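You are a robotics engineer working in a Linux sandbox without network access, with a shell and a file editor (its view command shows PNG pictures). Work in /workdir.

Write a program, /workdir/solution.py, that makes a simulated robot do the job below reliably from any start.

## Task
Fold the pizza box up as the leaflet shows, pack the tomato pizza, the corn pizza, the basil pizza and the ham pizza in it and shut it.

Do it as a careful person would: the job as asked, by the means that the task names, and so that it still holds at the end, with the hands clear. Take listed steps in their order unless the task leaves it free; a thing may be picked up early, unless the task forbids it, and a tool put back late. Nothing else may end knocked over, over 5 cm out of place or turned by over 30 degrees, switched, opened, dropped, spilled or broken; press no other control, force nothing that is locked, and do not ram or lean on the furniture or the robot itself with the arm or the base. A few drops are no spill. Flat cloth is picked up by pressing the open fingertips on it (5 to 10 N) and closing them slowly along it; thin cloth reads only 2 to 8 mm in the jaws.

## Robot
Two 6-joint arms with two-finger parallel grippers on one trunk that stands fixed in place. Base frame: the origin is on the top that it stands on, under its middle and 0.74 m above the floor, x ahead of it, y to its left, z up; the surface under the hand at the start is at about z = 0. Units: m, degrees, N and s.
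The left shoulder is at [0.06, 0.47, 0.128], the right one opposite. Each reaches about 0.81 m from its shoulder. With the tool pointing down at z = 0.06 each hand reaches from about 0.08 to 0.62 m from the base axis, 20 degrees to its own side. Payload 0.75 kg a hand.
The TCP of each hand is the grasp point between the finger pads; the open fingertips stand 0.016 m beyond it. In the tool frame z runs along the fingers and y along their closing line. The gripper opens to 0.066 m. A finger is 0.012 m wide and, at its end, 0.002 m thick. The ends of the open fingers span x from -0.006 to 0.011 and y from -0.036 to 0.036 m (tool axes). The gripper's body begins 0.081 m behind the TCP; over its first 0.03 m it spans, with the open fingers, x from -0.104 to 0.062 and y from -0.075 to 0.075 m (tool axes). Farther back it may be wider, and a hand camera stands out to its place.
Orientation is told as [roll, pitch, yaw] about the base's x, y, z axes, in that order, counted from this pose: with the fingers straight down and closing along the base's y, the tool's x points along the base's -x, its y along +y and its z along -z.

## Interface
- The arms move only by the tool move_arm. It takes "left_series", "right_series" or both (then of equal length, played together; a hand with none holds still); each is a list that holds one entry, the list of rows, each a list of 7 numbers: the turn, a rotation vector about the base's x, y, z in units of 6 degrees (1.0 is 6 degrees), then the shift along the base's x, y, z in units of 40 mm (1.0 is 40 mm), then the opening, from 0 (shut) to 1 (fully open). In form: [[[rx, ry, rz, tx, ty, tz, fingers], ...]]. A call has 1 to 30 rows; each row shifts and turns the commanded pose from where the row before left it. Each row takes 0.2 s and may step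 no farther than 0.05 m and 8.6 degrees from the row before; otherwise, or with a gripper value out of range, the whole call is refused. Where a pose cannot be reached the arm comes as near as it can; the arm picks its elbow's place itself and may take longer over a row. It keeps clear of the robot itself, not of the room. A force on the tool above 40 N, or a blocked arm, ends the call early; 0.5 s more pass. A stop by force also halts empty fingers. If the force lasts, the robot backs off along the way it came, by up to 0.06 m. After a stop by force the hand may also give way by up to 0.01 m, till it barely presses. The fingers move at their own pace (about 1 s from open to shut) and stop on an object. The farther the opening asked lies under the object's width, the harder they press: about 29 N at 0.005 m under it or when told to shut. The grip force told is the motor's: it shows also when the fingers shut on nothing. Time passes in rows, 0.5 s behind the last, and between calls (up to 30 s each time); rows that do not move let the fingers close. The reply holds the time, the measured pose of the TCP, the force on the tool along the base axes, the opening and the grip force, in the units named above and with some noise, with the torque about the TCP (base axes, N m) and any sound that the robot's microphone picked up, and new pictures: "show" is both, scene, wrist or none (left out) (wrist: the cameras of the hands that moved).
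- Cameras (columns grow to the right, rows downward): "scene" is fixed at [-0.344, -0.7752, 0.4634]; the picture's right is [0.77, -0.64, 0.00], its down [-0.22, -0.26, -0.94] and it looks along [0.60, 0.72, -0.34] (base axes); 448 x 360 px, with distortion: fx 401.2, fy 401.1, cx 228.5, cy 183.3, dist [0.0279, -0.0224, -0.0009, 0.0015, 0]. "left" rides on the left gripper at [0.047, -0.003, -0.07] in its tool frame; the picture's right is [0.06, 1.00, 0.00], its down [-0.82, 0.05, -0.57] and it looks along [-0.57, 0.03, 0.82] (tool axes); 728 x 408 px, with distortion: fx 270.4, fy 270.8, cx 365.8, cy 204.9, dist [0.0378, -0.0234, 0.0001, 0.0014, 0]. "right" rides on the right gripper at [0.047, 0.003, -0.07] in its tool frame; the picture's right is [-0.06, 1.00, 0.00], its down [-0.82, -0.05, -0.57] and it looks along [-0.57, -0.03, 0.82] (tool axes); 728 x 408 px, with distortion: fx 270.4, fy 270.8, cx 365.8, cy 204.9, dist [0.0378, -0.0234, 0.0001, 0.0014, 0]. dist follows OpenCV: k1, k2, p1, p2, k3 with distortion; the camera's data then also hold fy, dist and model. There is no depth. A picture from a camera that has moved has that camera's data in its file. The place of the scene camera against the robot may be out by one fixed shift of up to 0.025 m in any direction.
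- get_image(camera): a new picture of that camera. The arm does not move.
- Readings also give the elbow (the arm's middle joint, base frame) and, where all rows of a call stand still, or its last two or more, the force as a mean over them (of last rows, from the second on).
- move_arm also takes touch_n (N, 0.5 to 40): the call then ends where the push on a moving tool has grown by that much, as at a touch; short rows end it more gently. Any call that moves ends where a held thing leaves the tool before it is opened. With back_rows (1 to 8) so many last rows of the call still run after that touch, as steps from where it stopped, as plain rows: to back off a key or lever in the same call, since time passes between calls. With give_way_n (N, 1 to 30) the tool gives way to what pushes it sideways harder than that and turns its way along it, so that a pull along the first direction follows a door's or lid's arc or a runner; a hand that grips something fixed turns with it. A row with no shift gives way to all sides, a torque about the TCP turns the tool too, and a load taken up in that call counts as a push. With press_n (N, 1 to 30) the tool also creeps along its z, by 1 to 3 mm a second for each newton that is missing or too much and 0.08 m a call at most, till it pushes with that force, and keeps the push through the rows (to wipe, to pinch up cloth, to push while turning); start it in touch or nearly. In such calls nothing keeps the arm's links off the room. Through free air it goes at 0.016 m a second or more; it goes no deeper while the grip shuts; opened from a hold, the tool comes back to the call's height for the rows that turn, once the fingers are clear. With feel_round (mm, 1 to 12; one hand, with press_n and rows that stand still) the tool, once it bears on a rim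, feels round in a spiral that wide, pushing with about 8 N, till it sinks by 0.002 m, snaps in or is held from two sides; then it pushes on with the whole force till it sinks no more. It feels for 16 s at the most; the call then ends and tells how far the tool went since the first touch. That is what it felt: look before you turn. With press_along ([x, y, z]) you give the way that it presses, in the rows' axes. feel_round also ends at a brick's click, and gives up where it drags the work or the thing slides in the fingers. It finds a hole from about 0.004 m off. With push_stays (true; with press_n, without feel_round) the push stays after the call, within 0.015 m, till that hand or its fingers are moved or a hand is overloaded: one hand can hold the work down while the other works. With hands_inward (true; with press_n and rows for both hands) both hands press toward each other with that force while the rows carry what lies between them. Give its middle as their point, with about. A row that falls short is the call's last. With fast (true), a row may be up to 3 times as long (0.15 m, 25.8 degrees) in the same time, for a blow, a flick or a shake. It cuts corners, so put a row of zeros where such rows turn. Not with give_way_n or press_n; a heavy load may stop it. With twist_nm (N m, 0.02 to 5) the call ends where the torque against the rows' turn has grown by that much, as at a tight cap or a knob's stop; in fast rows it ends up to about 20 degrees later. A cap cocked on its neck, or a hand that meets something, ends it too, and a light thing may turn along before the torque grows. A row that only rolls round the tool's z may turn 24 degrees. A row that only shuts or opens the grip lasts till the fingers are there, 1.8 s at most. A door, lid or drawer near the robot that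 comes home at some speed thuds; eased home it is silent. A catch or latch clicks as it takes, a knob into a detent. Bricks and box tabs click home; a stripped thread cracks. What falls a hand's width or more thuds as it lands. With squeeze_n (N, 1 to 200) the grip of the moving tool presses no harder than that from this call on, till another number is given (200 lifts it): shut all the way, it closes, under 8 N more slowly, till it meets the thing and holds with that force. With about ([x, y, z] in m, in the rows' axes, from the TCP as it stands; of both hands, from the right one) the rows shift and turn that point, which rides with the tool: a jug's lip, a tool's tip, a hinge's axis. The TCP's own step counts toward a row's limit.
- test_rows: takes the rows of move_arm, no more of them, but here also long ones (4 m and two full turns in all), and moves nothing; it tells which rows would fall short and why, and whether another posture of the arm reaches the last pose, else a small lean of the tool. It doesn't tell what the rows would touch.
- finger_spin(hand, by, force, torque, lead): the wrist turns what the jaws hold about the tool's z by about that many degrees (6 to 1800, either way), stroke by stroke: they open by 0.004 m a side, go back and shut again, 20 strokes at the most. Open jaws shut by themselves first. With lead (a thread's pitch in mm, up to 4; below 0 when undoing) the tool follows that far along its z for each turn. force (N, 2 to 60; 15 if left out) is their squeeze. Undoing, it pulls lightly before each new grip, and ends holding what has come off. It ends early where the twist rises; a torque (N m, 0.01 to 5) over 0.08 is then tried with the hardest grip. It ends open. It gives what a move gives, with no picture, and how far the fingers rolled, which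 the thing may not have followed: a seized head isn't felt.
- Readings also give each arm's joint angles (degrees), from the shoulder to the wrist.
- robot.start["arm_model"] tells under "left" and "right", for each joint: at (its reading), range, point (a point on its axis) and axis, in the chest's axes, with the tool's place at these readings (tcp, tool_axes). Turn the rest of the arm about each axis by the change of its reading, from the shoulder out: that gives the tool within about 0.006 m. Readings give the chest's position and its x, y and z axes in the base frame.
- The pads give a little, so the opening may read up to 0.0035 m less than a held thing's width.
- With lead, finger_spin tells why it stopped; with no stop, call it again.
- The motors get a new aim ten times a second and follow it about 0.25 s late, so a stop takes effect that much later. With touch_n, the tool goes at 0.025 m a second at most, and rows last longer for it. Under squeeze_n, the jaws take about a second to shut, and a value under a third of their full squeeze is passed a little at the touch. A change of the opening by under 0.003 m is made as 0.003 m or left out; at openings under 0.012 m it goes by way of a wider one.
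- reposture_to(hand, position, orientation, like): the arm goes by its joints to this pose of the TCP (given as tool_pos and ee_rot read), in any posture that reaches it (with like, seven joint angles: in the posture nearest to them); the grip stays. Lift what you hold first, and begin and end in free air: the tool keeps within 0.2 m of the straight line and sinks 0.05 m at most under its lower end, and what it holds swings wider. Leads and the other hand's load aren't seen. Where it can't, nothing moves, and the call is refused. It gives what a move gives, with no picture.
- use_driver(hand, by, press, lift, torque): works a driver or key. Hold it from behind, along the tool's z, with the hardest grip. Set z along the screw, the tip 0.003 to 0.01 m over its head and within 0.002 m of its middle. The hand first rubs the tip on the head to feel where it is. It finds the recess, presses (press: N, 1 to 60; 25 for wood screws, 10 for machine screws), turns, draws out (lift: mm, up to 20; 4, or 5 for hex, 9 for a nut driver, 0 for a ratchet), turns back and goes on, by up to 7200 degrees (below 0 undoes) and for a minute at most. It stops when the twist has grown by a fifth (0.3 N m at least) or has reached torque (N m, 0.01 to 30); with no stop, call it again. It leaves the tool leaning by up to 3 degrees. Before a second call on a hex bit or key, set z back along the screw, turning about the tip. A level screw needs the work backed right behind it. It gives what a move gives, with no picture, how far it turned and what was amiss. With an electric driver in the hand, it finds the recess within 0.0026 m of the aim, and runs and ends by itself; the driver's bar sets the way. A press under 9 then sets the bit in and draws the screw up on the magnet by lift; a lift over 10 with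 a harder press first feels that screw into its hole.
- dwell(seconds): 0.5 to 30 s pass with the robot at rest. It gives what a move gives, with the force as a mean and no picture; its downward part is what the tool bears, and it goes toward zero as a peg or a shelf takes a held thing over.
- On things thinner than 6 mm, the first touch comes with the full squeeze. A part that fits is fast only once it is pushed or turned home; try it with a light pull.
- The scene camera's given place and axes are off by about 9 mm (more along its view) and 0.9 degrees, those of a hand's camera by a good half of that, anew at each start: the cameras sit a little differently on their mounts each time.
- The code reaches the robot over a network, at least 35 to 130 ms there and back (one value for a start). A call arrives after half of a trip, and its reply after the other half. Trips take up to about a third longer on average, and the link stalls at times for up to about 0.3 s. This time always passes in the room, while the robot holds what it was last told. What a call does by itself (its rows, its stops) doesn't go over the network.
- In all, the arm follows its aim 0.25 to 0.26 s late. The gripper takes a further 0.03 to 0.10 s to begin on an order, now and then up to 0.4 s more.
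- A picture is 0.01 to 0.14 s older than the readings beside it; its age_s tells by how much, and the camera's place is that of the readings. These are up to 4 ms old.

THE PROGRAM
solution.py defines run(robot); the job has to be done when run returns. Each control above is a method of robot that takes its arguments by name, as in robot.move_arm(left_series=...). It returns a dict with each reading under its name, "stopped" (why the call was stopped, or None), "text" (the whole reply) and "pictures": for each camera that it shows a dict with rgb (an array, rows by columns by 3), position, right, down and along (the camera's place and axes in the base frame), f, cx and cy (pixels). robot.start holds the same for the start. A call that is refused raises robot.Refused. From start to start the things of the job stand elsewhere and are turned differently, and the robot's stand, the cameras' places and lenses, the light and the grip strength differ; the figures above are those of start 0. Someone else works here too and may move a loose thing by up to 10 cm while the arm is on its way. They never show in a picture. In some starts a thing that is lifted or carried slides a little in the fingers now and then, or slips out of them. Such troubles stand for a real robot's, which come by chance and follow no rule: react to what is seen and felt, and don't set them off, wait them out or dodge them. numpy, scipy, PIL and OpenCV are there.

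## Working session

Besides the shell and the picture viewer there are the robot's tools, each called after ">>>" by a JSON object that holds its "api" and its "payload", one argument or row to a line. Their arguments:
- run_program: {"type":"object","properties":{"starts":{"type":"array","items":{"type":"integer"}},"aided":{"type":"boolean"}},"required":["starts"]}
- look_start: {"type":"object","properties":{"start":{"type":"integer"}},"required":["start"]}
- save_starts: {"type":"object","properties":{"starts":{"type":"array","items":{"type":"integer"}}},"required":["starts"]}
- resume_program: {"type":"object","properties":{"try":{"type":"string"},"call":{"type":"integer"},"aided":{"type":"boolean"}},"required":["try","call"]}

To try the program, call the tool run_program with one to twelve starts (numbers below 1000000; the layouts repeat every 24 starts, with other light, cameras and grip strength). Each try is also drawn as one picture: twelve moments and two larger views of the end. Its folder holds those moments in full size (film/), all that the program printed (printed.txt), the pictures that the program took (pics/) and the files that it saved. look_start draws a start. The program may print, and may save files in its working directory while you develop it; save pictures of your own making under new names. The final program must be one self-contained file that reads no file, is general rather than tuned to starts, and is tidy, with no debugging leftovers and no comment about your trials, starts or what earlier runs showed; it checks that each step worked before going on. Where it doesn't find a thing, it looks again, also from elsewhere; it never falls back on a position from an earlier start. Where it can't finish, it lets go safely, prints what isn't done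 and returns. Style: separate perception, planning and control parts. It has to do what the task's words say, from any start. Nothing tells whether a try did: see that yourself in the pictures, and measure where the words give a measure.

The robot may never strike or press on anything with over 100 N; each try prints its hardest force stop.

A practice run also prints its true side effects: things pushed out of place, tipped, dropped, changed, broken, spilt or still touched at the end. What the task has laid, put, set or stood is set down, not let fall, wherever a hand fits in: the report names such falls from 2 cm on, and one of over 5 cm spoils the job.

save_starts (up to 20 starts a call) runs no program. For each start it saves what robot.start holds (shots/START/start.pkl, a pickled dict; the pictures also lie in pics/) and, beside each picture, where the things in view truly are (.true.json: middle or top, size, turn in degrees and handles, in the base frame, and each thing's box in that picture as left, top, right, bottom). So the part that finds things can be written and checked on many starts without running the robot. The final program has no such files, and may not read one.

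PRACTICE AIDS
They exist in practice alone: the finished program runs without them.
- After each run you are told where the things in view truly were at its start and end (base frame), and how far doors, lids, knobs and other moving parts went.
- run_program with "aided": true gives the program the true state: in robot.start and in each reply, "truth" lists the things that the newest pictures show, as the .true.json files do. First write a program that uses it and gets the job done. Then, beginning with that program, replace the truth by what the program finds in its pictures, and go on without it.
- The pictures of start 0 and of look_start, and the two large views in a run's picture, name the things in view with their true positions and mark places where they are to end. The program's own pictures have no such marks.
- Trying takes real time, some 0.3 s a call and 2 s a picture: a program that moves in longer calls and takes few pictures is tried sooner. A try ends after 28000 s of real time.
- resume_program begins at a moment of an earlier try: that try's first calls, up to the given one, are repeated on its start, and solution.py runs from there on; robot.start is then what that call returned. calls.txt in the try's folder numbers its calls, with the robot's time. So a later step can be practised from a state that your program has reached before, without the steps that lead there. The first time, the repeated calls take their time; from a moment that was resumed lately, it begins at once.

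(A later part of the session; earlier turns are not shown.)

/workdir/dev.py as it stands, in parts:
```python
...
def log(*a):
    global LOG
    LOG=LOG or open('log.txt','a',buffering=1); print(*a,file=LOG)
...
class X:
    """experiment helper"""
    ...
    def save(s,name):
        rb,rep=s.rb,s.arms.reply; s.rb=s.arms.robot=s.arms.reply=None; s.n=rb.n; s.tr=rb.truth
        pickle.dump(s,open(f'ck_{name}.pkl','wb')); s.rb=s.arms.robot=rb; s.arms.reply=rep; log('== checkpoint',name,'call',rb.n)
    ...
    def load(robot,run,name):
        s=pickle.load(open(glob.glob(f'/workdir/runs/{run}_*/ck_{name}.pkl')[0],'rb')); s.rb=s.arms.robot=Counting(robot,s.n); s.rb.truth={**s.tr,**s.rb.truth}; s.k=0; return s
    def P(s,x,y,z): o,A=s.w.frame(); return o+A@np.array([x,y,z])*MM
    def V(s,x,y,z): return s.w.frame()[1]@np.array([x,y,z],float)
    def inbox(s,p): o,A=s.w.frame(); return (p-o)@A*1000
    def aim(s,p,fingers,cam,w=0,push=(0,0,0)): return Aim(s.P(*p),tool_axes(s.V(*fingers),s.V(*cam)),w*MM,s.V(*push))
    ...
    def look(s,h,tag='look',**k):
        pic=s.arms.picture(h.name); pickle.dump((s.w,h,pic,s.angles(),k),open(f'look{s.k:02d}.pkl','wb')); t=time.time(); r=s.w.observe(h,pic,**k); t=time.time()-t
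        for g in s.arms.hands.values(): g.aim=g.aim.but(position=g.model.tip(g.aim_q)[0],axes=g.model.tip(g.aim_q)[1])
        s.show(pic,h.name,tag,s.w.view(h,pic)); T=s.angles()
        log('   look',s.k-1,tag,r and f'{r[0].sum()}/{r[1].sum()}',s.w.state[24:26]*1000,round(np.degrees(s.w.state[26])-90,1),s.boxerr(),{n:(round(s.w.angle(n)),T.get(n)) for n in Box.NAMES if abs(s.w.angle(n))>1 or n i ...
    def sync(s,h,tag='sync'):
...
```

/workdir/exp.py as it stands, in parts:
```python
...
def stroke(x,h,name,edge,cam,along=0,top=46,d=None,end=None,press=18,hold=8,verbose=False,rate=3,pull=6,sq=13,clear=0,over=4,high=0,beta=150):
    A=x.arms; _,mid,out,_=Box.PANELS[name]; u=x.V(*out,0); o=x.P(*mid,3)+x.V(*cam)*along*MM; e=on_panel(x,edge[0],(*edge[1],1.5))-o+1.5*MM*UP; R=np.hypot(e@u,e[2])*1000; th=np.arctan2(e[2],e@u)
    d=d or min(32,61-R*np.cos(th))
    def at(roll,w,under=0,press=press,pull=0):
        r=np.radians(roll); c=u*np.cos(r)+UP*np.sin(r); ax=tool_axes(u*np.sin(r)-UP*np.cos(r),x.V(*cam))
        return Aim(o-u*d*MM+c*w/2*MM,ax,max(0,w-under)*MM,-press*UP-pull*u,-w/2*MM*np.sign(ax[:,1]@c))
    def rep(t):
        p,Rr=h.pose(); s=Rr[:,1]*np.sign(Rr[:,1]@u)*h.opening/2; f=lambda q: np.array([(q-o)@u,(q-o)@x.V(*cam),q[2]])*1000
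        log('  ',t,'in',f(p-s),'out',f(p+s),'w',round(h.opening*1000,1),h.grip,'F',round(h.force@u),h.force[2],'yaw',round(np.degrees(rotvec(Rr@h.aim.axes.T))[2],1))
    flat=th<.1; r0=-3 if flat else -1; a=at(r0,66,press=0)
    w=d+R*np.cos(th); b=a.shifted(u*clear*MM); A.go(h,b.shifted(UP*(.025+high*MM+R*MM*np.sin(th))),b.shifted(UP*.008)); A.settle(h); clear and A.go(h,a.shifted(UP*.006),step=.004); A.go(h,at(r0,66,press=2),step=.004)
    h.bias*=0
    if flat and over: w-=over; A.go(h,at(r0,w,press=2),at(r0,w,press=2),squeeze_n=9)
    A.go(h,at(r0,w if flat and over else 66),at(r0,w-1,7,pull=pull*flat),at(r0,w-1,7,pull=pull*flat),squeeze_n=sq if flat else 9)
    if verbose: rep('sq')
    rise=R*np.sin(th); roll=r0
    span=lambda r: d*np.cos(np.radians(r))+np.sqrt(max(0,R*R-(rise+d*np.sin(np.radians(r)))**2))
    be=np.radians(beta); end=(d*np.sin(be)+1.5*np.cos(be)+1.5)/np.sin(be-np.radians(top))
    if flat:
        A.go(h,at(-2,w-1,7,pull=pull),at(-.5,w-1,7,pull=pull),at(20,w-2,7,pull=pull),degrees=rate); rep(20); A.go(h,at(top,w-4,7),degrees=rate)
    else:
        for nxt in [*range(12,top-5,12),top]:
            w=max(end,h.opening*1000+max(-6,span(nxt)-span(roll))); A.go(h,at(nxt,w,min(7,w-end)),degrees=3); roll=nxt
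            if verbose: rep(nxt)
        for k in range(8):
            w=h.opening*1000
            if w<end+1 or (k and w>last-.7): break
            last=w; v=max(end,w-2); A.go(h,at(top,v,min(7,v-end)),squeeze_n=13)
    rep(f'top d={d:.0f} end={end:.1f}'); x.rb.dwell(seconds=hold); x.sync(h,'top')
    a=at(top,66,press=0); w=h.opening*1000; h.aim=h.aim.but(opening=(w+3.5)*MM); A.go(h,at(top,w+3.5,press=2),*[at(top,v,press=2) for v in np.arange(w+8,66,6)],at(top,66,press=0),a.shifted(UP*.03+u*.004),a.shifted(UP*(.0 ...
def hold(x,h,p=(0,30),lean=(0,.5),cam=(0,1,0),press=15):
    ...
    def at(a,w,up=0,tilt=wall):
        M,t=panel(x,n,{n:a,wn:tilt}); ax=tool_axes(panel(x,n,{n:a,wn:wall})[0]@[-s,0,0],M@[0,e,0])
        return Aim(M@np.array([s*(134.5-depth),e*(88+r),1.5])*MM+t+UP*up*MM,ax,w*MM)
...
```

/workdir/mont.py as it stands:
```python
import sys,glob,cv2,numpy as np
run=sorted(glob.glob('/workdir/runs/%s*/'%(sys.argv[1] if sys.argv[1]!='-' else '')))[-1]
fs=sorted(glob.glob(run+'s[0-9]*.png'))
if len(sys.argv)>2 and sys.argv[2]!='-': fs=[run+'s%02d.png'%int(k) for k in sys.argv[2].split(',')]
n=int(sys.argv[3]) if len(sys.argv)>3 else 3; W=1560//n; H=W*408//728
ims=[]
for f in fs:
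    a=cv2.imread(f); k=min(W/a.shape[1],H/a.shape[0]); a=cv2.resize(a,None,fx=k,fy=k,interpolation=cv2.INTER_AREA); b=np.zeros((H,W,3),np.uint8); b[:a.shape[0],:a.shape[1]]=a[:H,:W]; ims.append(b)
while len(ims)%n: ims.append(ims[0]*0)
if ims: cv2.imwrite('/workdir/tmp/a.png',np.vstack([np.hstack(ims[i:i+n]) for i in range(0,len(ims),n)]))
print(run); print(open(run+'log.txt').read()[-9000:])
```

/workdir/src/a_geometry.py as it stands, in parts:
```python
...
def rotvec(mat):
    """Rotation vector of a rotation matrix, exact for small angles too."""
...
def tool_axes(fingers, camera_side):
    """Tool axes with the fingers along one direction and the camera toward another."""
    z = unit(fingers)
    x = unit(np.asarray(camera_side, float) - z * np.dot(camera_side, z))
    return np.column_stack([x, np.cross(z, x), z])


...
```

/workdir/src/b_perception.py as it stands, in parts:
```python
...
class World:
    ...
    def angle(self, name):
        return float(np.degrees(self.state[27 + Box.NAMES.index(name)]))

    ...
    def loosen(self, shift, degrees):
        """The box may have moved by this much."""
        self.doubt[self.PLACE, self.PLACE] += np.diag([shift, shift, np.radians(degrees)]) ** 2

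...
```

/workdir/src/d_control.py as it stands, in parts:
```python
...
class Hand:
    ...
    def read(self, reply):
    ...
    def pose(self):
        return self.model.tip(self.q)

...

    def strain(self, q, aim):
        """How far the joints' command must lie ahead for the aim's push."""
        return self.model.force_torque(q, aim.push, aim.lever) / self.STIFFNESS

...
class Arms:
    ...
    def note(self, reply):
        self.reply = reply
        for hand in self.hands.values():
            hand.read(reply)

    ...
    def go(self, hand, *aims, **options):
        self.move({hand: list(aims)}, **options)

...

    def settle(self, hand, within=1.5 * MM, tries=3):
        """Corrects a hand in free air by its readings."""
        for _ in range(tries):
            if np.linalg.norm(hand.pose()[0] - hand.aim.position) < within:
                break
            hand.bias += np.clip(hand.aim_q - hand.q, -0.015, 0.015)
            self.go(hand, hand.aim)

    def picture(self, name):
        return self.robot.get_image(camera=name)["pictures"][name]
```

```bash
cd /workdir; python3 mont.py - - 5 | cut -c1-210
```

```text
/workdir/runs/054_start0/
start L tip [106.  123.3  30.2] err [ 0.7  2.6 -1.6] [0.3 0.2 0.4] w 4.6 0.2 force [0.3 0.8 1.2]
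end L tip [66.5 54.4 30.7] err [-1.7 -0.1 -0.5] [ 0.   0.1 -0.4] w 4.6 0.4 force [-1.2  2.6  0.1]
   sync 0 ear {'far back ear': 149, 'far wall': 91, 'near wall': 90, 'near back ear': -29} box [0.  0.  0.5] 0.0 tilt 0
   sync 1 sync {'near wall': 90, 'far back ear': 88, 'far wall': 90, 'near back ear': -29} box [0.  0.  0.5] 0.0 tilt 0
start L tip [-106.1  121.5   30.5] err [-1.6  0.4 -1.3] [ 0.1  0.2 -0.4] w 5.3 0.0 force [-0.3 -0.6  1.2]
end L tip [-66.3  55.5  30.4] err [ 1.8  1.1 -0.7] [ 0.2 -0.2  0.2] w 5.3 0.0 force [1.3 2.9 0.4]
   sync 2 ear {'near back ear': 150, 'near wall': 90, 'far wall': 90, 'far back ear': 88} box [ 0.  -1.   0.5] 0.0 tilt 0
   sync 3 sync {'near wall': 89, 'near back ear': 89, 'far wall': 90, 'far back ear': 88} box [0.  0.  0.5] 0.0 tilt 0
== checkpoint backears call 375
   20 in [-18.1   0.4   2.8] out [31.6  1.5 19.4] w 52.4 9.3 F 14 27.8 yaw -1.3
   top d=19 end=10.2 in [-18.3   0.    3.4] out [14.1  0.7 34.9] w 45.2 0.0 F 5 26.7 yaw -1.2
   sync 4 top {'near wing': 8, 'near wall': 89, 'far wall': 90, 'near back ear': 89} box [1.  0.  0.5] -1.0 tilt 0
   sync 5 near wing {'near wall': 89, 'far wall': 90, 'near wing': 8, 'near back ear': 89, 'far back ear': 88} box [-1.  -0.   0.5] 1.0 tilt 0
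   top d=20 end=10.3 in [-17.4  -0.4   3. ] out [15.4 -0.1 36.2] w 46.7 11.2 F 10 36.5 yaw -0.8
   sync 6 top {'near wing': 68, 'near wall': 89, 'far wall': 90, 'near back ear': 89} box [ 0.  -1.   0.5] -1.0 tilt 0
  [call 399] stops so far: 1, the hardest at 47 N | stopped in row 2 (left hand): the force on the tool passed its limit at 47 N (the readings are from after the stop); the commanded pose is now the measured on
```

```bash
cd /workdir; python3 - <<'E'
s=open('exp.py').read()
s=s.replace("A.go(h,at(top,w+3.5,press=2),*[at(top,v,press=2) for v in np.arange(w+8,66,6)]","A.go(h,at(top,w+3.5,press=2),at(top,w+3.5,press=0),*[at(top,v,press=0) for v in np.arange(w+8,66,6)]")
s=s.replace("    d=d or min(32,61-R*np.cos(th))","    d=d or (9 if th<.1 else min(R-8,61-R*np.cos(th)))")
open('exp.py','w').write(s)
E
cat > solution.py <<'E'
import sys; sys.path.insert(0,'/workdir')
from exp import *
def run(robot):
    x=X.load(robot,'054','backears'); A=x.arms; F,L=x.F,x.L; h=L
    ONLY[:]=['back wall','wing','lid']
    for n,e,cam,goal in (('near wing',(-123.7,230),(0,1,0),88),('far wing',(123.7,230),(0,1,0),88),('lid flap',(0,356.5),(-1,0,0),75)):
        for k in range(5):
            a=x.w.angle(n)
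            if a>goal: break
            stroke(x,L,n,(n,e),cam,press=15 if a<6 else 11,top=46 if a<33 else 42,beta=162 if goal>80 else 145); x.sync(L,n)
        x.save(n[:3])
E
```

```text
(no output)
```

>>> {"api": "resume_program", "payload": {
  "try": "054_start0",
  "call": 375,
  "aided": true
}}

```text
start 0: the program crashed; ended at 842 s after 67 calls; force stops 1, the hardest at 41 N; side effects: pizza box is still touched; pizza box lid is still touched; picture: runs/055_start0/film.png
truly, at the start (base frame, m): pizza box middle [0.188, 0.071, 0.002], turned 29.0 degrees; tomato pizza middle [0.112, -0.203, 0.021], turned -85.0 degrees; pizza box inside top [0.187, 0.072, 0.003], turned 29.0 degrees; corn pizza middle [0.115, -0.297, 0.021], turned -2.0 degrees; basil pizza middle [0.219, -0.292, 0.021], turned 94.0 degrees; ham pizza middle [0.215, -0.198, 0.021], turned 179.0 degrees; pizza box right lid wing middle [0.164, 0.322, 0.002], turned to 0.0 degrees (shut 90.0, open 0.0); wooden serving board middle [0.165, -0.247, 0.006], turned -88.0 degrees; pizza box right back ear middle [0.229, 0.227, 0.002], turned to 0.0 degrees (shut 90.0, open 0.0); leaflet middle [0.462, 0.102, 0.133], turned -88.0 degrees
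truly, at the end (base frame, m): pizza box middle [0.193, 0.02, 0.002], turned 1.0 degrees; tomato pizza middle [0.112, -0.203, 0.021], turned -85.0 degrees; corn pizza middle [0.115, -0.297, 0.021], turned -2.0 degrees; basil pizza middle [0.219, -0.292, 0.021], turned 94.0 degrees; ham pizza middle [0.215, -0.198, 0.021], turned 179.0 degrees; pizza box right lid wing middle [0.29, 0.253, 0.003], turned to 2.9 degrees (shut 90.0, open 0.0); pizza box inner wall middle [0.195, -0.065, 0.028], turned to 96.0 degrees (shut 90.0, open 0.0); pizza box front wall middle [0.195, -0.072, 0.027], turned to 89.5 degrees (shut 90.0, open 0.0); pizza box wall top middle [0.195, -0.069, 0.052], turned to 83.1 degrees (shut 90.0, open 0.0); pizza box right front ear middle [0.252, -0.067, 0.026], turned to 89.6 degrees (shut 90.0, open 0.0); pizza box lid middle [0.188, 0.248, 0.002], turned to 0.0 degrees (shut 90.0, open 0.0); pizza box left side middle [0.106, 0.018, 0.027], turned to 88.9 degrees (shut 90.0, open 0.0); pizza box right side middle [0.28, 0.022, 0.027], turned to 90.1 degrees (shut 90.0, open 0.0); pizza box left back ear middle [0.132, 0.108, 0.027], turned to 88.5 degrees (shut 90.0, open 0.0); pizza box lid flap middle [0.186, 0.355, 0.002], turned to 0.2 degrees (shut 90.0, open 0.0); pizza box back wall middle [0.191, 0.137, 0.002], turned to -0.0 degrees (shut 90.0, open 0.0)
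truly, parts that move: pizza box right lid wing turns from 90 (shut) to 0 (open) degrees: 0 at the start, 0 to 2.9 on the way, 2.9 at the end; pizza box right back ear turns from 90 (shut) to 0 (open) degrees: 0 at the start, -30.6 to 148.6 on the way, 87.7 at the end; pizza box left side turns from 90 (shut) to 0 (open) degrees: 89.9 at the start, 88.8 to 89.9 on the way, 88.9 at the end; pizza box left back ear turns from 90 (shut) to 0 (open) degrees: -29.3 at the start, -32.8 to 149.5 on the way, 88.5 at the end; pizza box left front ear turns from 90 (shut) to 0 (open) degrees: 89.6 at the start, 89.6 to 89.6 on the way, 89.6 at the end; pizza box wall top turns from 90 (shut) to 0 (open) degrees: 83.9 at the start, 83.1 to 83.9 on the way, 83.1 at the end; pizza box inner wall turns from 90 (shut) to 0 (open) degrees: 95.2 at the start, 95.2 to 96 on the way, 96 at the end; pizza box front wall turns from 90 (shut) to 0 (open) degrees: 89.5 at the start, 89.5 to 89.5 on the way, 89.5 at the end
Traceback (most recent call last):
  File "solution.py", line 10, in run
    stroke(x,L,n,(n,e),cam,press=15 if a<6 else 11,top=46 if a<33 else 42,beta=162 if goal>80 else 145); x.sync(L,n)
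    ~~~~~~^^^^^^^^^^^^^^^^^^^^^^^^^^^^^^^^^^^^^^^^^^^^^^^^^^^^^^^^^^^^^^^^^^^^^^^^^^^^^^^^^^^^^^^^^^^^^
  File "/workdir/exp.py", line 34, in stroke
    A.go(h,at(-2,w-1,7,pull=pull),at(-.5,w-1,7,pull=pull),at(20,w-2,7,pull=pull),degrees=rate); rep(20); A.go(h,at(top,w-4,7),degrees=rate)
                                                                                                         ~~~~^^^^^^^^^^^^^^^^^^^^^^^^^^^^^^
  File "/workdir/src/d_control.py", line 152, in go
    self.move({hand: list(aims)}, **options)
    ~~~~~~~~~^^^^^^^^^^^^^^^^^^^^^^^^^^^^^^^
  File "/workdir/src/d_control.py", line 148, in move
    raise Unfinished(stopped)
dev.Unfinished: stopped in row 9 (left hand): the force on the tool passed its limit at 41 N (the readings are from after the stop); the commanded pose is now the measured one
```

```bash
cd /workdir; python3 mont.py - - 5 | cut -c1-210
```

```text
/workdir/runs/055_start0/
   20 in [-11.2  -2.4   2.5] out [33.9 -1.  17.4] w 47.5 11.7 F 13 22.4 yaw -1.6
  [call 384] stopped in row 9 (left hand): the held thing left the tool; the commanded pose is now the measured one
   top d=9 end=3.2 in [-8.9 -2.4  3. ] out [14.6 -1.9 26.2] w 33.1 0.1 F 3 22.0 yaw -0.7
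   sync 0 top {'near wing': 21} box [0.  0.  0.5] -1.0 tilt 0
   sync 1 near wing {'near wing': 21} box [0.  0.  0.5] 1.0 tilt 0
  [call 399] stopped in row 4 (left hand): the held thing left the tool; the commanded pose is now the measured one
   top d=22 end=7.7 in [-22.3  -1.9   3.1] out [-16.6  -1.8   8.8] w 8.0 3.9 F 5 25.6 yaw -0.6
   sync 2 top {'near wing': 153} box [0.  0.  0.5] -1.0 tilt 0
   sync 3 near wing {'near wing': 91} box [0.  0.  0.5] 1.0 tilt 0
== checkpoint nea call 407
   20 in [-10.    3.4   3. ] out [24.5  5.1 14.6] w 36.5 0.1 F 5 17.3 yaw 2.6
   top d=9 end=3.2 in [-10.8   4.1   2.8] out [13.9  5.2 27.6] w 35.0 0.0 F -8 33.6 yaw 1.8
   sync 4 top {} box [-2.   1.   0.5] 1.0 tilt 0
   sync 5 far wing {} box [ 1.  -1.   0.5] -1.0 tilt 0
   20 in [-9.6  2.8  3. ] out [24.5  4.3 14.7] w 36.1 0.1 F 5 15.8 yaw 2.3
   top d=9 end=3.2 in [-9.9  3.4  2.6] out [14.6  4.4 27. ] w 34.6 0.1 F -7 33.2 yaw 1.6
   sync 6 top {} box [-1.  -0.   0.5] 1.0 tilt 0
   sync 7 far wing {'far wing': 1} box [ 1.  -0.   0.5] -1.0 tilt 0
   20 in [-11.6   3.3   2.8] out [23.3  5.  14.7] w 36.9 0.0 F 2 18.2 yaw 2.6
  [call 442] stops so far: 1, the hardest at 41 N | stopped in row 9 (left hand): the force on the tool passed its limit at 41 N (the readings are from after the stop); the commanded pose is now the measured on
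```

```bash
cd /workdir; cat > solution.py <<'E'
import sys; sys.path.insert(0,'/workdir')
from exp import *
def vee(x,h,name,cam,d=9):
    A=x.arms; _,mid,out,_=Box.PANELS[name]; u=x.V(*out,0); o=x.P(*mid,0)-u*d*MM
    def at(roll,press,up=0):
        r=np.radians(roll); c=u*np.cos(r)+UP*np.sin(r); ax=tool_axes(u*np.sin(r)-UP*np.cos(r),x.V(*cam))
        return Aim(o+c*.033+UP*(max(.003,-.066*np.sin(r))+up*MM),ax,.066,-press*UP)
    A.go(h,at(-3,0,80),at(-3,0,25)); A.settle(h); x.sync(h,'hover')
    for k in range(2):
      for r in (-9,-6,-3,0,3):
        A.go(h,at(r,0,6),at(r,0,2),at(r,8),step=.004); p,R=h.pose(); s=R[:,1]*np.sign(R[:,1]@u)*h.opening/2
        log('  roll',r,'in',round((p-s)[2]*1000,1),'out',round((p+s)[2]*1000,1),'F',h.force[2],'M',A.reply[h.name+'_moment'])
      A.go(h,at(-3,0,25)); A.settle(h)
      if k==0: x.w.loosen(.002,.5); x.look(h,reach=12); log(np.degrees(h.model.correction[:6]))
    A.go(h,at(-3,0,90))
def run(robot):
    x=X.load(robot,'055','nea'); A=x.arms; F,L=x.F,x.L; h=L
    ONLY[:]=['back wall','wing','lid']; log(np.degrees(h.model.correction[:6]))
    vee(x,L,'far wing',(0,1,0)); vee(x,L,'lid flap',(-1,0,0))
E
```

```text
(no output)
```

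>>> {"api": "resume_program", "payload": {
  "try": "055_start0",
  "call": 407,
  "aided": true
}}

```text
start 0: the program crashed; ended at 800 s after 18 calls; force stops 1, the hardest at 43 N; side effects: pizza box is still touched; picture: runs/056_start0/film.png
truly, at the start (base frame, m): pizza box middle [0.188, 0.071, 0.002], turned 29.0 degrees; tomato pizza middle [0.112, -0.203, 0.021], turned -85.0 degrees; pizza box inside top [0.187, 0.072, 0.003], turned 29.0 degrees; corn pizza middle [0.115, -0.297, 0.021], turned -2.0 degrees; basil pizza middle [0.219, -0.292, 0.021], turned 94.0 degrees; ham pizza middle [0.215, -0.198, 0.021], turned 179.0 degrees; pizza box right lid wing middle [0.164, 0.322, 0.002], turned to 0.0 degrees (shut 90.0, open 0.0); wooden serving board middle [0.165, -0.247, 0.006], turned -88.0 degrees; pizza box right back ear middle [0.229, 0.227, 0.002], turned to 0.0 degrees (shut 90.0, open 0.0); leaflet middle [0.462, 0.102, 0.133], turned -88.0 degrees
truly, at the end (base frame, m): pizza box middle [0.196, 0.019, 0.002], turned 0.0 degrees; tomato pizza middle [0.112, -0.203, 0.021], turned -85.0 degrees; corn pizza middle [0.115, -0.297, 0.021], turned -2.0 degrees; basil pizza middle [0.219, -0.292, 0.021], turned 94.0 degrees; ham pizza middle [0.215, -0.198, 0.021], turned 179.0 degrees; pizza box right lid wing middle [0.299, 0.25, 0.002], turned to 0.3 degrees (shut 90.0, open 0.0); pizza box inner wall middle [0.195, -0.066, 0.028], turned to 95.8 degrees (shut 90.0, open 0.0); pizza box front wall middle [0.195, -0.073, 0.027], turned to 89.5 degrees (shut 90.0, open 0.0); pizza box wall top middle [0.195, -0.069, 0.052], turned to 83.3 degrees (shut 90.0, open 0.0); pizza box left side middle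 [0.109, 0.02, 0.027], turned to 88.9 degrees (shut 90.0, open 0.0); pizza box right side middle [0.282, 0.019, 0.027], turned to 90.1 degrees (shut 90.0, open 0.0); pizza box lid middle [0.197, 0.247, 0.002], turned to -0.4 degrees (shut 90.0, open 0.0); pizza box left back ear middle [0.137, 0.108, 0.027], turned to 88.6 degrees (shut 90.0, open 0.0); pizza box right back ear middle [0.255, 0.108, 0.026], turned to 87.7 degrees (shut 90.0, open 0.0); pizza box lid flap middle [0.198, 0.354, 0.002], turned to 0.2 degrees (shut 90.0, open 0.0); pizza box back wall middle [0.197, 0.136, 0.002], turned to 0.3 degrees (shut 90.0, open 0.0)
truly, parts that move: pizza box right lid wing turns from 90 (shut) to 0 (open) degrees: 0 at the start, 0 to 0.3 on the way, 0.3 at the end; pizza box right back ear turns from 90 (shut) to 0 (open) degrees: 0 at the start, 0 to 87.8 on the way, 87.7 at the end; pizza box inner wall turns from 90 (shut) to 0 (open) degrees: 95.6 at the start, 95.6 to 95.8 on the way, 95.8 at the end; pizza box front wall turns from 90 (shut) to 0 (open) degrees: 89.5 at the start, 89.5 to 89.5 on the way, 89.5 at the end; pizza box wall top turns from 90 (shut) to 0 (open) degrees: 83.6 at the start, 83.3 to 83.6 on the way, 83.3 at the end; pizza box left side turns from 90 (shut) to 0 (open) degrees: 88.8 at the start, 88.8 to 88.9 on the way, 88.9 at the end; pizza box left back ear turns from 90 (shut) to 0 (open) degrees: 88.7 at the start, 88.6 to 88.7 on the way, 88.6 at the end; pizza box right side turns from 90 (shut) to 0 (open) degrees: 90.2 at the start, 90.1 to 90.2 on the way, 90.1 at the end
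Traceback (most recent call last):
  File "solution.py", line 19, in run
    vee(x,L,'far wing',(0,1,0)); vee(x,L,'lid flap',(-1,0,0))
    ~~~^^^^^^^^^^^^^^^^^^^^^^^^
  File "solution.py", line 11, in vee
    A.go(h,at(r,0,6),at(r,0,2),at(r,8),step=.004); p,R=h.pose(); s=R[:,1]*np.sign(R[:,1]@u)*h.opening/2
    ~~~~^^^^^^^^^^^^^^^^^^^^^^^^^^^^^^^^^^^^^^^^^
  File "/workdir/src/d_control.py", line 152, in go
    self.move({hand: list(aims)}, **options)
    ~~~~~~~~~^^^^^^^^^^^^^^^^^^^^^^^^^^^^^^^
  File "/workdir/src/d_control.py", line 148, in move
    raise Unfinished(stopped)
dev.Unfinished: stopped in row 7 (left hand): the force on the tool passed its limit at 43 N (the readings are from after the stop); the commanded pose is now the measured one
```

```bash
cd /workdir; python3 mont.py - - 2 | cut -c1-310
```

```text
/workdir/runs/056_start0/
[-0.  -0.1  0.1  0.4 -0.7  0.6]
   sync 0 hover {} box [0.  0.  0.5] 0.0 tilt 0
  roll -9 in 12.9 out 3.5 F 1.5 M [0.02, 0.0, 0.03]
  roll -6 in 9.4 out 3.3 F 0.3 M [0.0, 0.0, 0.04]
  roll -3 in 6.1 out 3.4 F 1.2 M [0.0, 0.01, 0.0]
  roll 0 in 4.7 out 5.3 F 0.0 M [0.0, 0.02, -0.01]
  roll 3 in 5.7 out 9.4 F 0.6 M [0.02, 0.05, 0.0]
   look 1 look 69/133 [198.2  19.6] -0.2 box [-2.2 -0.6  0.5] 0.2 tilt 0 {'front wall': (90, None), 'wall top': (83, None), 'inner wall': (96, None), 'near wall': (89, None), 'near front ear': (90, None), 'near back ear': (89, None), 'near wing': (91, None), 'far wall': (90, None), 'far front ear': (90, None)
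[-0.  -0.1  0.1  0.4 -0.7  0.6]
  roll -9 in 11.0 out 0.2 F 37.0 M [0.04, -0.94, 0.19]
  roll -6 in 7.2 out -0.2 F 35.7 M [0.1, -0.89, 0.25]
  [call 425] stops so far: 1, the hardest at 43 N | stopped in row 7 (left hand): the force on the tool passed its limit at 43 N (the readings are from after the stop); the commanded pose is now the measured one
```

```bash
cd /workdir; python3 - <<'E'
import re
t=open('runs/056_start0/texts.txt').read().split('--- ')[1:]
for b in t:
    g=lambda k: re.search(k+r': (.*)',b)
    print(b.split('\n')[0],*[g('left_'+k)[1] if g('left_'+k) else '' for k in ('tool_pos','ee_rot','wrist_force','moment')])
E
sed -n '405,425p' runs/056_start0/calls.txt | cut -c1-200; sed -n 1,12p runs/056_start0/texts.txt
```

```text
408 move_arm [0.3026, 0.2484, 0.0394] [-3.1, 1.6, -90.8] [-0.7, -0.4, 0.2] [0.04, 0.01, 0.02]
409 move_arm [0.3012, 0.2484, 0.0389] [-3.5, 1.5, -90.8] [-0.1, 0.2, 0.4] [0.02, -0.05, 0.02]
410 move_arm [0.299, 0.2487, 0.039] [-4.2, 1.7, -90.7] [-1.2, 0.7, 0.1] [0.02, -0.05, 0.0]
411 move_arm [0.3011, 0.2472, 0.0402] [-3.6, 1.2, -91.2] [-0.3, -0.5, 0.0] [0.0, 0.04, 0.03]
412 get_image    
413 move_arm [0.3058, 0.244, 0.0242] [-8.8, 0.2, -91.4] [-0.1, -0.2, 1.5] [0.02, 0.0, 0.03]
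414 move_arm [0.3041, 0.244, 0.0224] [-5.8, 0.4, -91.5] [0.5, -0.7, 0.3] [0.0, 0.0, 0.04]
415 move_arm [0.3032, 0.2444, 0.0208] [-2.7, 0.6, -91.4] [0.1, 0.1, 1.2] [0.0, 0.01, 0.0]
416 move_arm [0.3024, 0.2445, 0.021] [0.2, 0.6, -91.5] [-0.3, 0.1, 0.0] [0.0, 0.02, -0.01]
417 move_arm [0.3002, 0.245, 0.0235] [3.0, 0.8, -91.3] [-0.1, 0.5, 0.6] [0.02, 0.05, 0.0]
418 move_arm [0.307, 0.2422, 0.052] [-2.1, -0.1, -91.5] [-0.9, -0.9, -1.5] [0.0, -0.05, 0.03]
419 move_arm [0.3066, 0.2424, 0.0523] [-2.3, -0.1, -90.9] [0.2, -0.7, 0.3] [-0.02, 0.03, -0.06]
420 move_arm [0.303, 0.2458, 0.0453] [-3.0, 0.5, -90.8] [0.4, 0.8, 1.7] [0.03, 0.02, -0.05]
421 move_arm [0.3021, 0.2485, 0.0409] [-3.5, 1.5, -91.0] [-0.4, 0.3, 0.7] [-0.01, 0.01, -0.01]
422 get_image    
423 move_arm [0.2979, 0.2509, 0.0216] [-10.2, 2.0, -91.1] [-9.0, 6.3, 37.0] [0.04, -0.94, 0.19]
424 move_arm [0.2963, 0.2511, 0.0196] [-7.0, 2.2, -91.1] [-8.1, 7.2, 35.7] [0.1, -0.89, 0.25]
425 move_arm [0.2949, 0.2513, 0.0184] [-4.2, 2.3, -91.1] [-3.1, 0.5, 6.2] [-0.03, -0.24, 0.02]
405 770.9 s get_image
406 775.1 s move_arm
407 775.2 s get_image
408 777.5 s move_arm
409 778.3 s move_arm
410 779.1 s move_arm
411 779.8 s move_arm
412 779.9 s get_image
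413 782.1 s move_arm
414 784.0 s move_arm
415 786.0 s move_arm
416 788.0 s move_arm
417 789.9 s move_arm
418 791.1 s move_arm
419 791.8 s move_arm
420 792.6 s move_arm
421 793.3 s move_arm
422 793.4 s get_image
423 795.7 s move_arm
424 797.6 s move_arm
425 799.9 s move_arm
--- 408 move_arm
time: 777.5
left_tool_pos: [0.3026, 0.2484, 0.0394]
left_ee_rot: [-3.1, 1.6, -90.8]
left_wrist_force: [-0.7, -0.4, 0.2]
left_moment: [0.04, 0.01, 0.02]
left_gripper_width: 0.0642
left_finger_force: 0.1
left_joint angles: [41.9, 7.7, 0.0, 118.8, 1.0, 56.9, -49.5]
left_elbow: [0.1342, 0.4041, 0.4169]
right_tool_pos: [0.1949, -0.0213, 0.0204]
right_ee_rot: [1.2, -23.9, 90.9]
```

```bash
cd /workdir; python3 - <<'E'
s=open('src/d_control.py').read()
old=s[s.index("    def settle(self"):s.index("    def picture(self")]
new='''    def settle(self, hand, within=1.0 * MM, tries=3):
        """Corrects a hand in free air by its readings."""
        for _ in range(tries):
            position, axes = hand.pose()
            near = (np.linalg.norm(position - hand.aim.position) < within
                    and np.linalg.norm(rotvec(axes @ hand.aim.axes.T)) < np.radians(0.5))
            hand.learn()
            if near:
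                break
            self.go(hand, hand.aim)

'''
s=s.replace(old,new)
s=s.replace('''    def strain(self, q, aim):''','''    def learn(self, share=1.0):
        """Puts what the joints miss into the feed-forward; a joint that has to turn back takes up its play."""
        miss = self.aim_q - self.q
        self.bias = np.clip(self.bias + share * miss, -self.MOST_BIAS, self.MOST_BIAS)
        self.lean = np.where(np.abs(miss) > np.radians(0.08), np.sign(miss), self.lean)

    def strain(self, q, aim):''')
open('src/d_control.py','w').write(s)
s=open('solution.py').read()
s=s.replace("A.go(h,at(-3,0,25)); A.settle(h)\n","A.go(h,at(-3,0,25)); x.rep(h,'up'); A.settle(h); x.rep(h,'settled'); log(np.degrees(h.bias)*10)\n").replace("A.settle(h); x.sync(h,'hover')","x.rep(h,'hover'); A.settle(h); x.rep(h,'settled'); log(np.degrees(h.bias)*10)").replace("for r in (-9,-6,-3,0,3)","for r in (-8,-3,3)")
open('solution.py','w').write(s)
E
```

```text
(no output)
```

>>> {"api": "resume_program", "payload": {
  "try": "055_start0",
  "call": 407,
  "aided": true
}}

```text
start 0: the program ran to its end; ended at 826 s after 38 calls; force stops 0; side effects: pizza box is still touched; picture: runs/057_start0/film.png
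truly, at the start (base frame, m): pizza box middle [0.188, 0.071, 0.002], turned 29.0 degrees; tomato pizza middle [0.112, -0.203, 0.021], turned -85.0 degrees; pizza box inside top [0.187, 0.072, 0.003], turned 29.0 degrees; corn pizza middle [0.115, -0.297, 0.021], turned -2.0 degrees; basil pizza middle [0.219, -0.292, 0.021], turned 94.0 degrees; ham pizza middle [0.215, -0.198, 0.021], turned 179.0 degrees; pizza box right lid wing middle [0.164, 0.322, 0.002], turned to 0.0 degrees (shut 90.0, open 0.0); wooden serving board middle [0.165, -0.247, 0.006], turned -88.0 degrees; pizza box right back ear middle [0.229, 0.227, 0.002], turned to 0.0 degrees (shut 90.0, open 0.0); leaflet middle [0.462, 0.102, 0.133], turned -88.0 degrees
truly, at the end (base frame, m): pizza box middle [0.196, 0.019, 0.002], turned 0.0 degrees; tomato pizza middle [0.112, -0.203, 0.021], turned -85.0 degrees; corn pizza middle [0.115, -0.297, 0.021], turned -2.0 degrees; basil pizza middle [0.219, -0.292, 0.021], turned 94.0 degrees; ham pizza middle [0.215, -0.198, 0.021], turned 179.0 degrees; pizza box inner wall middle [0.195, -0.066, 0.028], turned to 95.9 degrees (shut 90.0, open 0.0); pizza box front wall middle [0.195, -0.073, 0.027], turned to 89.5 degrees (shut 90.0, open 0.0); pizza box wall top middle [0.195, -0.069, 0.052], turned to 83.2 degrees (shut 90.0, open 0.0); pizza box left side middle [0.109, 0.02, 0.027], turned to 88.9 degrees (shut 90.0, open 0.0); pizza box right side middle [0.282, 0.019, 0.027], turned to 90.1 degrees (shut 90.0, open 0.0); pizza box lid flap middle [0.198, 0.354, 0.002], turned to 0.2 degrees (shut 90.0, open 0.0); pizza box left back ear middle [0.137, 0.108, 0.027], turned to 88.5 degrees (shut 90.0, open 0.0); pizza box right back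 ear middle [0.255, 0.108, 0.026], turned to 87.7 degrees (shut 90.0, open 0.0); pizza box back wall middle [0.197, 0.136, 0.002], turned to 0.0 degrees (shut 90.0, open 0.0); pizza box lid middle [0.197, 0.247, 0.002], turned to -0.0 degrees (shut 90.0, open 0.0); pizza box left lid wing middle [0.116, 0.251, 0.021], turned to 91.1 degrees (shut 90.0, open 0.0)
truly, parts that move: pizza box right lid wing turns from 90 (shut) to 0 (open) degrees: 0 at the start, 0 to 0.3 on the way, 0.3 at the end; pizza box right back ear turns from 90 (shut) to 0 (open) degrees: 0 at the start, 0 to 87.7 on the way, 87.7 at the end; pizza box inner wall turns from 90 (shut) to 0 (open) degrees: 95.8 at the start, 95.8 to 95.9 on the way, 95.9 at the end; pizza box front wall turns from 90 (shut) to 0 (open) degrees: 89.5 at the start, 89.5 to 89.5 on the way, 89.5 at the end; pizza box wall top turns from 90 (shut) to 0 (open) degrees: 83.4 at the start, 83.2 to 83.4 on the way, 83.2 at the end; pizza box left front ear turns from 90 (shut) to 0 (open) degrees: 89.6 at the start, 89.6 to 89.6 on the way, 89.6 at the end; pizza box left lid wing turns from 90 (shut) to 0 (open) degrees: 91.1 at the start, 91.1 to 91.1 on the way, 91.1 at the end; pizza box left side turns from 90 (shut) to 0 (open) degrees: 88.9 at the start, 88.9 to 88.9 on the way, 88.9 at the end
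```

```bash
cd /workdir; python3 mont.py - - 2 | cut -c1-150
```

```text
/workdir/runs/057_start0/
[-0.  -0.1  0.1  0.4 -0.7  0.6]
hover L tip [106.5 232.   23.4] err [ 0.6  2.  -3.4] [ 0.5 -0.2  0.1] w 64.2 0.1 force [-0.1 -0.2  0.5]
settled L tip [105.3 229.5  26.8] err [-0.7 -0.5  0.1] [-0.3  0.1 -0.3] w 64.2 0.1 force [ 1.7 -2.1 -1.4]
[-0.4 -3.5 -1.8  5.   5.5 -3.2]
  roll -8 in 8.9 out 0.1 F 14.8 M [-0.04, -0.43, 0.08]
  roll -3 in 3.1 out -0.2 F 14.7 M [0.04, -0.42, 0.12]
  roll 3 in 2.7 out 5.8 F 12.4 M [0.02, 0.35, -0.04]
up L tip [105.8 231.   28. ] err [-0.2  1.   1.3] [-0.1 -0.2 -0.2] w 64.2 0.1 force [-0.7  1.1 -2. ]
settled L tip [106.6 229.5  26.5] err [ 0.7 -0.5 -0.2] [0.1 0.2 0.1] w 64.2 0.0 force [-0.5  0.7 -0.2]
[ 0.8 -2.8 -1.7  6.2  1.  -4.9]
   look 0 look 56/139 [198.   19.1] -0.3 box [-2.  -0.1  0.5] 0.3 tilt 0 {'front wall': (90, None), 'wall top': (83, None), 'inner wall': (96, None), 
[-0.  -0.1  0.1  0.4 -0.7  0.6]
  roll -8 in 8.7 out 0.3 F 13.1 M [-0.06, -0.38, -0.02]
  roll -3 in 3.2 out -0.1 F 13.8 M [0.03, -0.45, 0.11]
  roll 3 in 2.7 out 6.2 F 14.3 M [0.05, 0.41, -0.04]
up L tip [103.7 229.8  27.7] err [ 1.1 -0.7  1. ] [-0.5 -0.3 -0.2] w 64.2 0.0 force [-1.   0.2 -1.3]
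settled L tip [100.9 230.2  27. ] err [-1.7 -0.3  0.3] [-0.4  0.1 -0.2] w 64.2 0.1 force [ 0.8 -1.1 -1.1]
[-0.5 -3.4 -1.7  7.9  3.1 -5.8]
hover L tip [ -1.2 340.   26.5] err [-1.2  1.4 -0.2] [-0.   0.9 -0.1] w 64.2 0.2 force [ 1.  -0.3  0.2]
settled L tip [  0.5 339.3  27.4] err [0.5 0.7 0.7] [-0.1 -0.1 -0.1] w 64.2 0.1 force [ 1.5 -1.1  0.8]
[ 2.  -9.3 -0.5  3.1  3.   0.6]
  roll -8 in 8.6 out -0.1 F 20.7 M [0.67, 0.08, 0.08]
  roll -3 in 2.7 out -0.2 F 11.9 M [0.36, 0.02, 0.05]
  roll 3 in 2.5 out 5.9 F 17.6 M [-0.5, 0.01, -0.1]
up L tip [ -2.  339.5  25.9] err [-2.   0.9 -0.8] [0.1 0.3 0.1] w 64.2 0.0 force [ 0.4 -0.4 -0.7]
settled L tip [  0.4 338.5  29.1] err [ 0.4 -0.2  2.4] [-0.1 -0.4  0.2] w 64.2 0.0 force [-0.4 -0.5 -1.6]
[  2.6 -12.   -0.5   1.1   3.4   4.5]
   look 1 look 61/98 [198.5  19.2] -0.3 box [-2.5 -0.2  0.5] 0.3 tilt 0 {'front wall': (90, None), 'wall top': (83, None), 'inner wall': (96, None), '
[-0.  -0.1  0.1  0.4 -0.7  0.5]
  roll -8 in 8.5 out -0.0 F 12.5 M [0.4, -0.03, 0.05]
  roll -3 in 2.6 out -0.2 F 7.9 M [0.19, 0.04, -0.03]
  roll 3 in 2.6 out 6.2 F 6.5 M [-0.16, 0.02, -0.07]
up L tip [ -1.6 339.5  27.2] err [-1.5  0.9  0.5] [ 0.2 -0.1  0.4] w 64.2 0.1 force [-0.5 -1.5 -0.5]
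settled L tip [  0.4 340.1  28.2] err [0.5 1.6 1.5] [-0.1 -0.3  0.2] w 64.2 0.0 force [ 1.  -1.2 -1.1]
[  2.3 -11.1   1.    1.    3.1   5.6]
```

```bash
cd /workdir; python3 - <<'E'
s=open('exp.py').read()
s=s.replace("    h.bias*=0\n    if flat and over","    if flat and over")
s=s.replace("A.go(h,at(r0,66,press=2),step=.004)\n    if flat and over","A.go(h,at(r0,66,press=3),step=.004)\n    if flat and over")
open('exp.py','w').write(s)
E
cat > solution.py <<'E'
import sys; sys.path.insert(0,'/workdir')
from exp import *
def run(robot):
    x=X.load(robot,'055','nea'); A=x.arms; F,L=x.F,x.L; h=L
    ONLY[:]=['back wall','wing','lid']
    for n,e,cam,goal in (('far wing',(123.7,230),(0,1,0),88),('lid flap',(0,356.5),(-1,0,0),75)):
        for k in range(4):
            a=x.w.angle(n)
            if a>goal: break
            stroke(x,L,n,(n,e),cam,press=14 if a<6 else 10,top=46 if a<33 else 42,beta=162 if goal>80 else 145); x.sync(L,n)
        x.save(n[:3])
E
```

```text
(no output)
```

>>> {"api": "resume_program", "payload": {
  "try": "055_start0",
  "call": 407,
  "aided": true
}}

```text
start 0: the program ran to its end; ended at 986 s after 112 calls; force stops 0; side effects: pizza box is still touched; pizza box roll is still touched; pizza box inner is still touched; picture: runs/058_start0/film.png
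truly, at the start (base frame, m): pizza box middle [0.188, 0.071, 0.002], turned 29.0 degrees; tomato pizza middle [0.112, -0.203, 0.021], turned -85.0 degrees; pizza box inside top [0.187, 0.072, 0.003], turned 29.0 degrees; corn pizza middle [0.115, -0.297, 0.021], turned -2.0 degrees; basil pizza middle [0.219, -0.292, 0.021], turned 94.0 degrees; ham pizza middle [0.215, -0.198, 0.021], turned 179.0 degrees; pizza box right lid wing middle [0.164, 0.322, 0.002], turned to 0.0 degrees (shut 90.0, open 0.0); wooden serving board middle [0.165, -0.247, 0.006], turned -88.0 degrees; pizza box right back ear middle [0.229, 0.227, 0.002], turned to 0.0 degrees (shut 90.0, open 0.0); leaflet middle [0.462, 0.102, 0.133], turned -88.0 degrees
truly, at the end (base frame, m): pizza box middle [0.18, 0.022, 0.002], turned 9.0 degrees; tomato pizza middle [0.112, -0.203, 0.021], turned -85.0 degrees; corn pizza middle [0.115, -0.297, 0.021], turned -2.0 degrees; basil pizza middle [0.219, -0.292, 0.021], turned 94.0 degrees; ham pizza middle [0.215, -0.198, 0.021], turned 179.0 degrees; pizza box inner wall middle [0.193, -0.062, 0.028], turned to 96.6 degrees (shut 90.0, open 0.0); pizza box front wall middle [0.194, -0.069, 0.027], turned to 89.5 degrees (shut 90.0, open 0.0); pizza box wall top middle [0.193, -0.065, 0.052], turned to 82.6 degrees (shut 90.0, open 0.0); pizza box left side middle [0.094, 0.009, 0.027], turned to 88.8 degrees (shut 90.0, open 0.0); pizza box right side middle [0.266, 0.035, 0.027], turned to 90.0 degrees (shut 90.0, open 0.0); pizza box left back ear middle [0.108, 0.101, 0.027], turned to 88.3 degrees (shut 90.0, open 0.0); pizza box right back ear middle [0.224, 0.119, 0.027], turned to 87.4 degrees (shut 90.0, open 0.0); pizza box back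 wall middle [0.162, 0.138, 0.002], turned to 0.0 degrees (shut 90.0, open 0.0); pizza box lid flap middle [0.129, 0.353, 0.002], turned to 0.1 degrees (shut 90.0, open 0.0); pizza box lid middle [0.145, 0.248, 0.002], turned to -0.0 degrees (shut 90.0, open 0.0); pizza box right lid wing middle [0.244, 0.266, 0.009], turned to 22.6 degrees (shut 90.0, open 0.0)
truly, parts that move: pizza box right lid wing turns from 90 (shut) to 0 (open) degrees: 0 at the start, 0 to 61.2 on the way, 22.6 at the end; pizza box right back ear turns from 90 (shut) to 0 (open) degrees: 0 at the start, 0 to 87.7 on the way, 87.4 at the end; pizza box inner wall turns from 90 (shut) to 0 (open) degrees: 95.8 at the start, 95.8 to 96.6 on the way, 96.6 at the end; pizza box front wall turns from 90 (shut) to 0 (open) degrees: 89.5 at the start, 89.3 to 89.5 on the way, 89.5 at the end; pizza box wall top turns from 90 (shut) to 0 (open) degrees: 83.4 at the start, 82.6 to 83.4 on the way, 82.6 at the end; pizza box left front ear turns from 90 (shut) to 0 (open) degrees: 89.6 at the start, 89.6 to 89.6 on the way, 89.6 at the end; pizza box left lid wing turns from 90 (shut) to 0 (open) degrees: 91.1 at the start, 90.8 to 91.1 on the way, 90.8 at the end; pizza box left side turns from 90 (shut) to 0 (open) degrees: 88.9 at the start, 88.8 to 88.9 on the way, 88.8 at the end
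```

```bash
cd /workdir; python3 mont.py - - 4 | cut -c1-150
```

```text
/workdir/runs/058_start0/
   20 in [-8.4  4.1  3.3] out [29.   6.  16.1] w 39.5 6.4 F 6 10.8 yaw 2.7
   top d=9 end=3.2 in [-9.7  4.6  2.8] out [15.   5.9 27.5] w 35.0 0.0 F -6 27.1 yaw 2.4
   sync 0 top {'far wing': 6} box [-4.   1.   0.5] 2.0 tilt 0
   sync 1 far wing {'far wing': 6} box [ 1.  -0.   0.5] -1.0 tilt 0
   top d=20 end=6.8 in [-10.2   6.5   3.6] out [16.4  7.7 31.3] w 38.4 11.0 F 14 22.3 yaw 2.3
   sync 2 top {'far wing': 52} box [-3.   1.1  0.5] 2.0 tilt 0
   sync 3 far wing {'far wing': 28} box [-1.   0.1  0.5] 1.0 tilt 0
   top d=24 end=8.4 in [-18.    8.9   3.7] out [ 8.5  9.7 31.5] w 38.4 11.1 F 12 23.7 yaw 2.3
   sync 4 top {'far wing': 54} box [-5.9  1.4  0.5] 3.0 tilt 0
   sync 5 far wing {'far wing': 27} box [-1.   0.1  0.5] 1.0 tilt 0
   top d=24 end=8.2 in [-14.    6.9   4.3] out [12.1  7.8 31.9] w 38.0 10.5 F 12 17.9 yaw 2.0
   sync 6 top {'far wing': 50} box [-5.8  1.8  0.5] 3.0 tilt 0
   sync 7 far wing {'far wing': 23} box [0.  0.  0.5] 0.0 tilt 0
== checkpoint far call 467
  [call 468] left hand out of reach, approached as far as the arm can: row 13 (row 13: the arm would meet the robot's body; short by 0.01 m and 6.0 de
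  [call 472] left hand out of reach, approached as far as the arm can: row 1 (row 1: the arm would meet the robot's body; short by 0.004 m and 1.0 deg
   20 in [-51.3 -19.1  40.7] out [-16.8 -29.   55.4] w 38.8 0.1 F 2 -0.7 yaw -16.6
   top d=9 end=5.5 in [-45.  -16.7  37.6] out [-22.6 -26.6  63.6] w 35.7 0.0 F 2 0.3 yaw -15.9
   sync 8 top {'far wing': 23, 'near wing': 91} box [ 1.  -0.2  0.5] -1.0 tilt 0
   sync 9 lid flap {'near wing': 91} box [ 1.  -0.2  0.5] 0.0 tilt 0
   20 in [-50.7 -19.2  39.6] out [-16.7 -29.9  54. ] w 38.4 0.1 F 2 -0.6 yaw -17.9
   top d=9 end=5.5 in [-44.7 -16.8  37.3] out [-22.7 -27.5  62.7] w 35.3 0.0 F 2 0.1 yaw -17.1
   sync 10 top {'far wing': 23, 'near wing': 91} box [ 0.8 -1.2  0.5] -1.0 tilt 0
   sync 11 lid flap {'far wing': 23} box [0.  0.  0.5] 0.0 tilt 0
   20 in [-50.2 -18.7  39.3] out [-15.7 -29.9  53.9] w 39.1 0.1 F 1 -0.7 yaw -18.4
   top d=9 end=5.5 in [-44.  -18.2  36.5] out [-21.2 -29.4  62.7] w 36.5 0.1 F 3 0.3 yaw -17.3
   sync 12 top {'far wing': 23, 'near wing': 91} box [0.  0.  0.5] 0.0 tilt 0
   sync 13 lid flap {'far wing': 23} box [0.  0.  0.5] 0.0 tilt 0
   20 in [-48.6 -19.1  39.9] out [-16.3 -30.5  53.7] w 36.9 0.1 F 1 -0.2 yaw -19.8
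   top d=9 end=5.5 in [-43.8 -18.1  36.6] out [-20.9 -30.3  62.9] w 36.9 0.1 F 2 0.0 yaw -18.3
   sync 14 top {'far wing': 23, 'near wing': 91} box [ 1.  -0.2  0.5] 0.0 tilt 0
   sync 15 lid flap {'far wing': 23} box [0.  0.  0.5] 0.0 tilt 0
== checkpoint lid call 519
```

```bash
cd /workdir; cat > solution.py <<'E'
import sys; sys.path.insert(0,'/workdir')
from exp import *
def run(robot):
    x=X.load(robot,'055','nea'); A=x.arms; F,L=x.F,x.L; h=L
    u=x.V(1,0,0); o=x.P(50,230,3)
    def at(roll,press=0,up=0,w=30):
        r=np.radians(roll); c=u*np.cos(r)+UP*np.sin(r); ax=tool_axes(u*np.sin(r)-UP*np.cos(r),x.V(0,1,0))
        return Aim(o+c*w/2*MM+UP*up*MM,ax,w*MM,-press*UP,-w/2*MM*np.sign(ax[:,1]@c))
    def rep(t):
        p,R=h.pose(); s=R[:,1]*np.sign(R[:,1]@u)*h.opening/2
        log(t,'in',x.inbox(p-s),'F',h.force,'rot',np.degrees(rotvec(R@h.aim.axes.T)),A.reply['time'])
    P=dict(press_n=14,press_along=[0,0,-1])
    A.go(h,at(3,0,80),at(3,0,12)); A.settle(h); rep('hover')
    for name,opt,ff in (('plain',{},14),('press',P,14),('stays',{**P,'push_stays':True},14),('stays0',{**P,'push_stays':True},0)):
        A.go(h,at(3,0,2),at(3,ff),step=.004,**opt); rep(name)
        x.arms.note(x.rb.dwell(seconds=1)); rep(' dwell')
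        for r in (14,25,36,46): A.go(h,at(r,ff),degrees=3,**opt); rep(f' {r}')
        A.go(h,at(46,ff)); rep(' still')
        A.go(h,at(46,0),at(46,0,20),at(3,0,20),at(3,0,12)); rep(' up'); A.settle(h); log(np.degrees(h.bias)*10)
E
```

```text
(no output)
```

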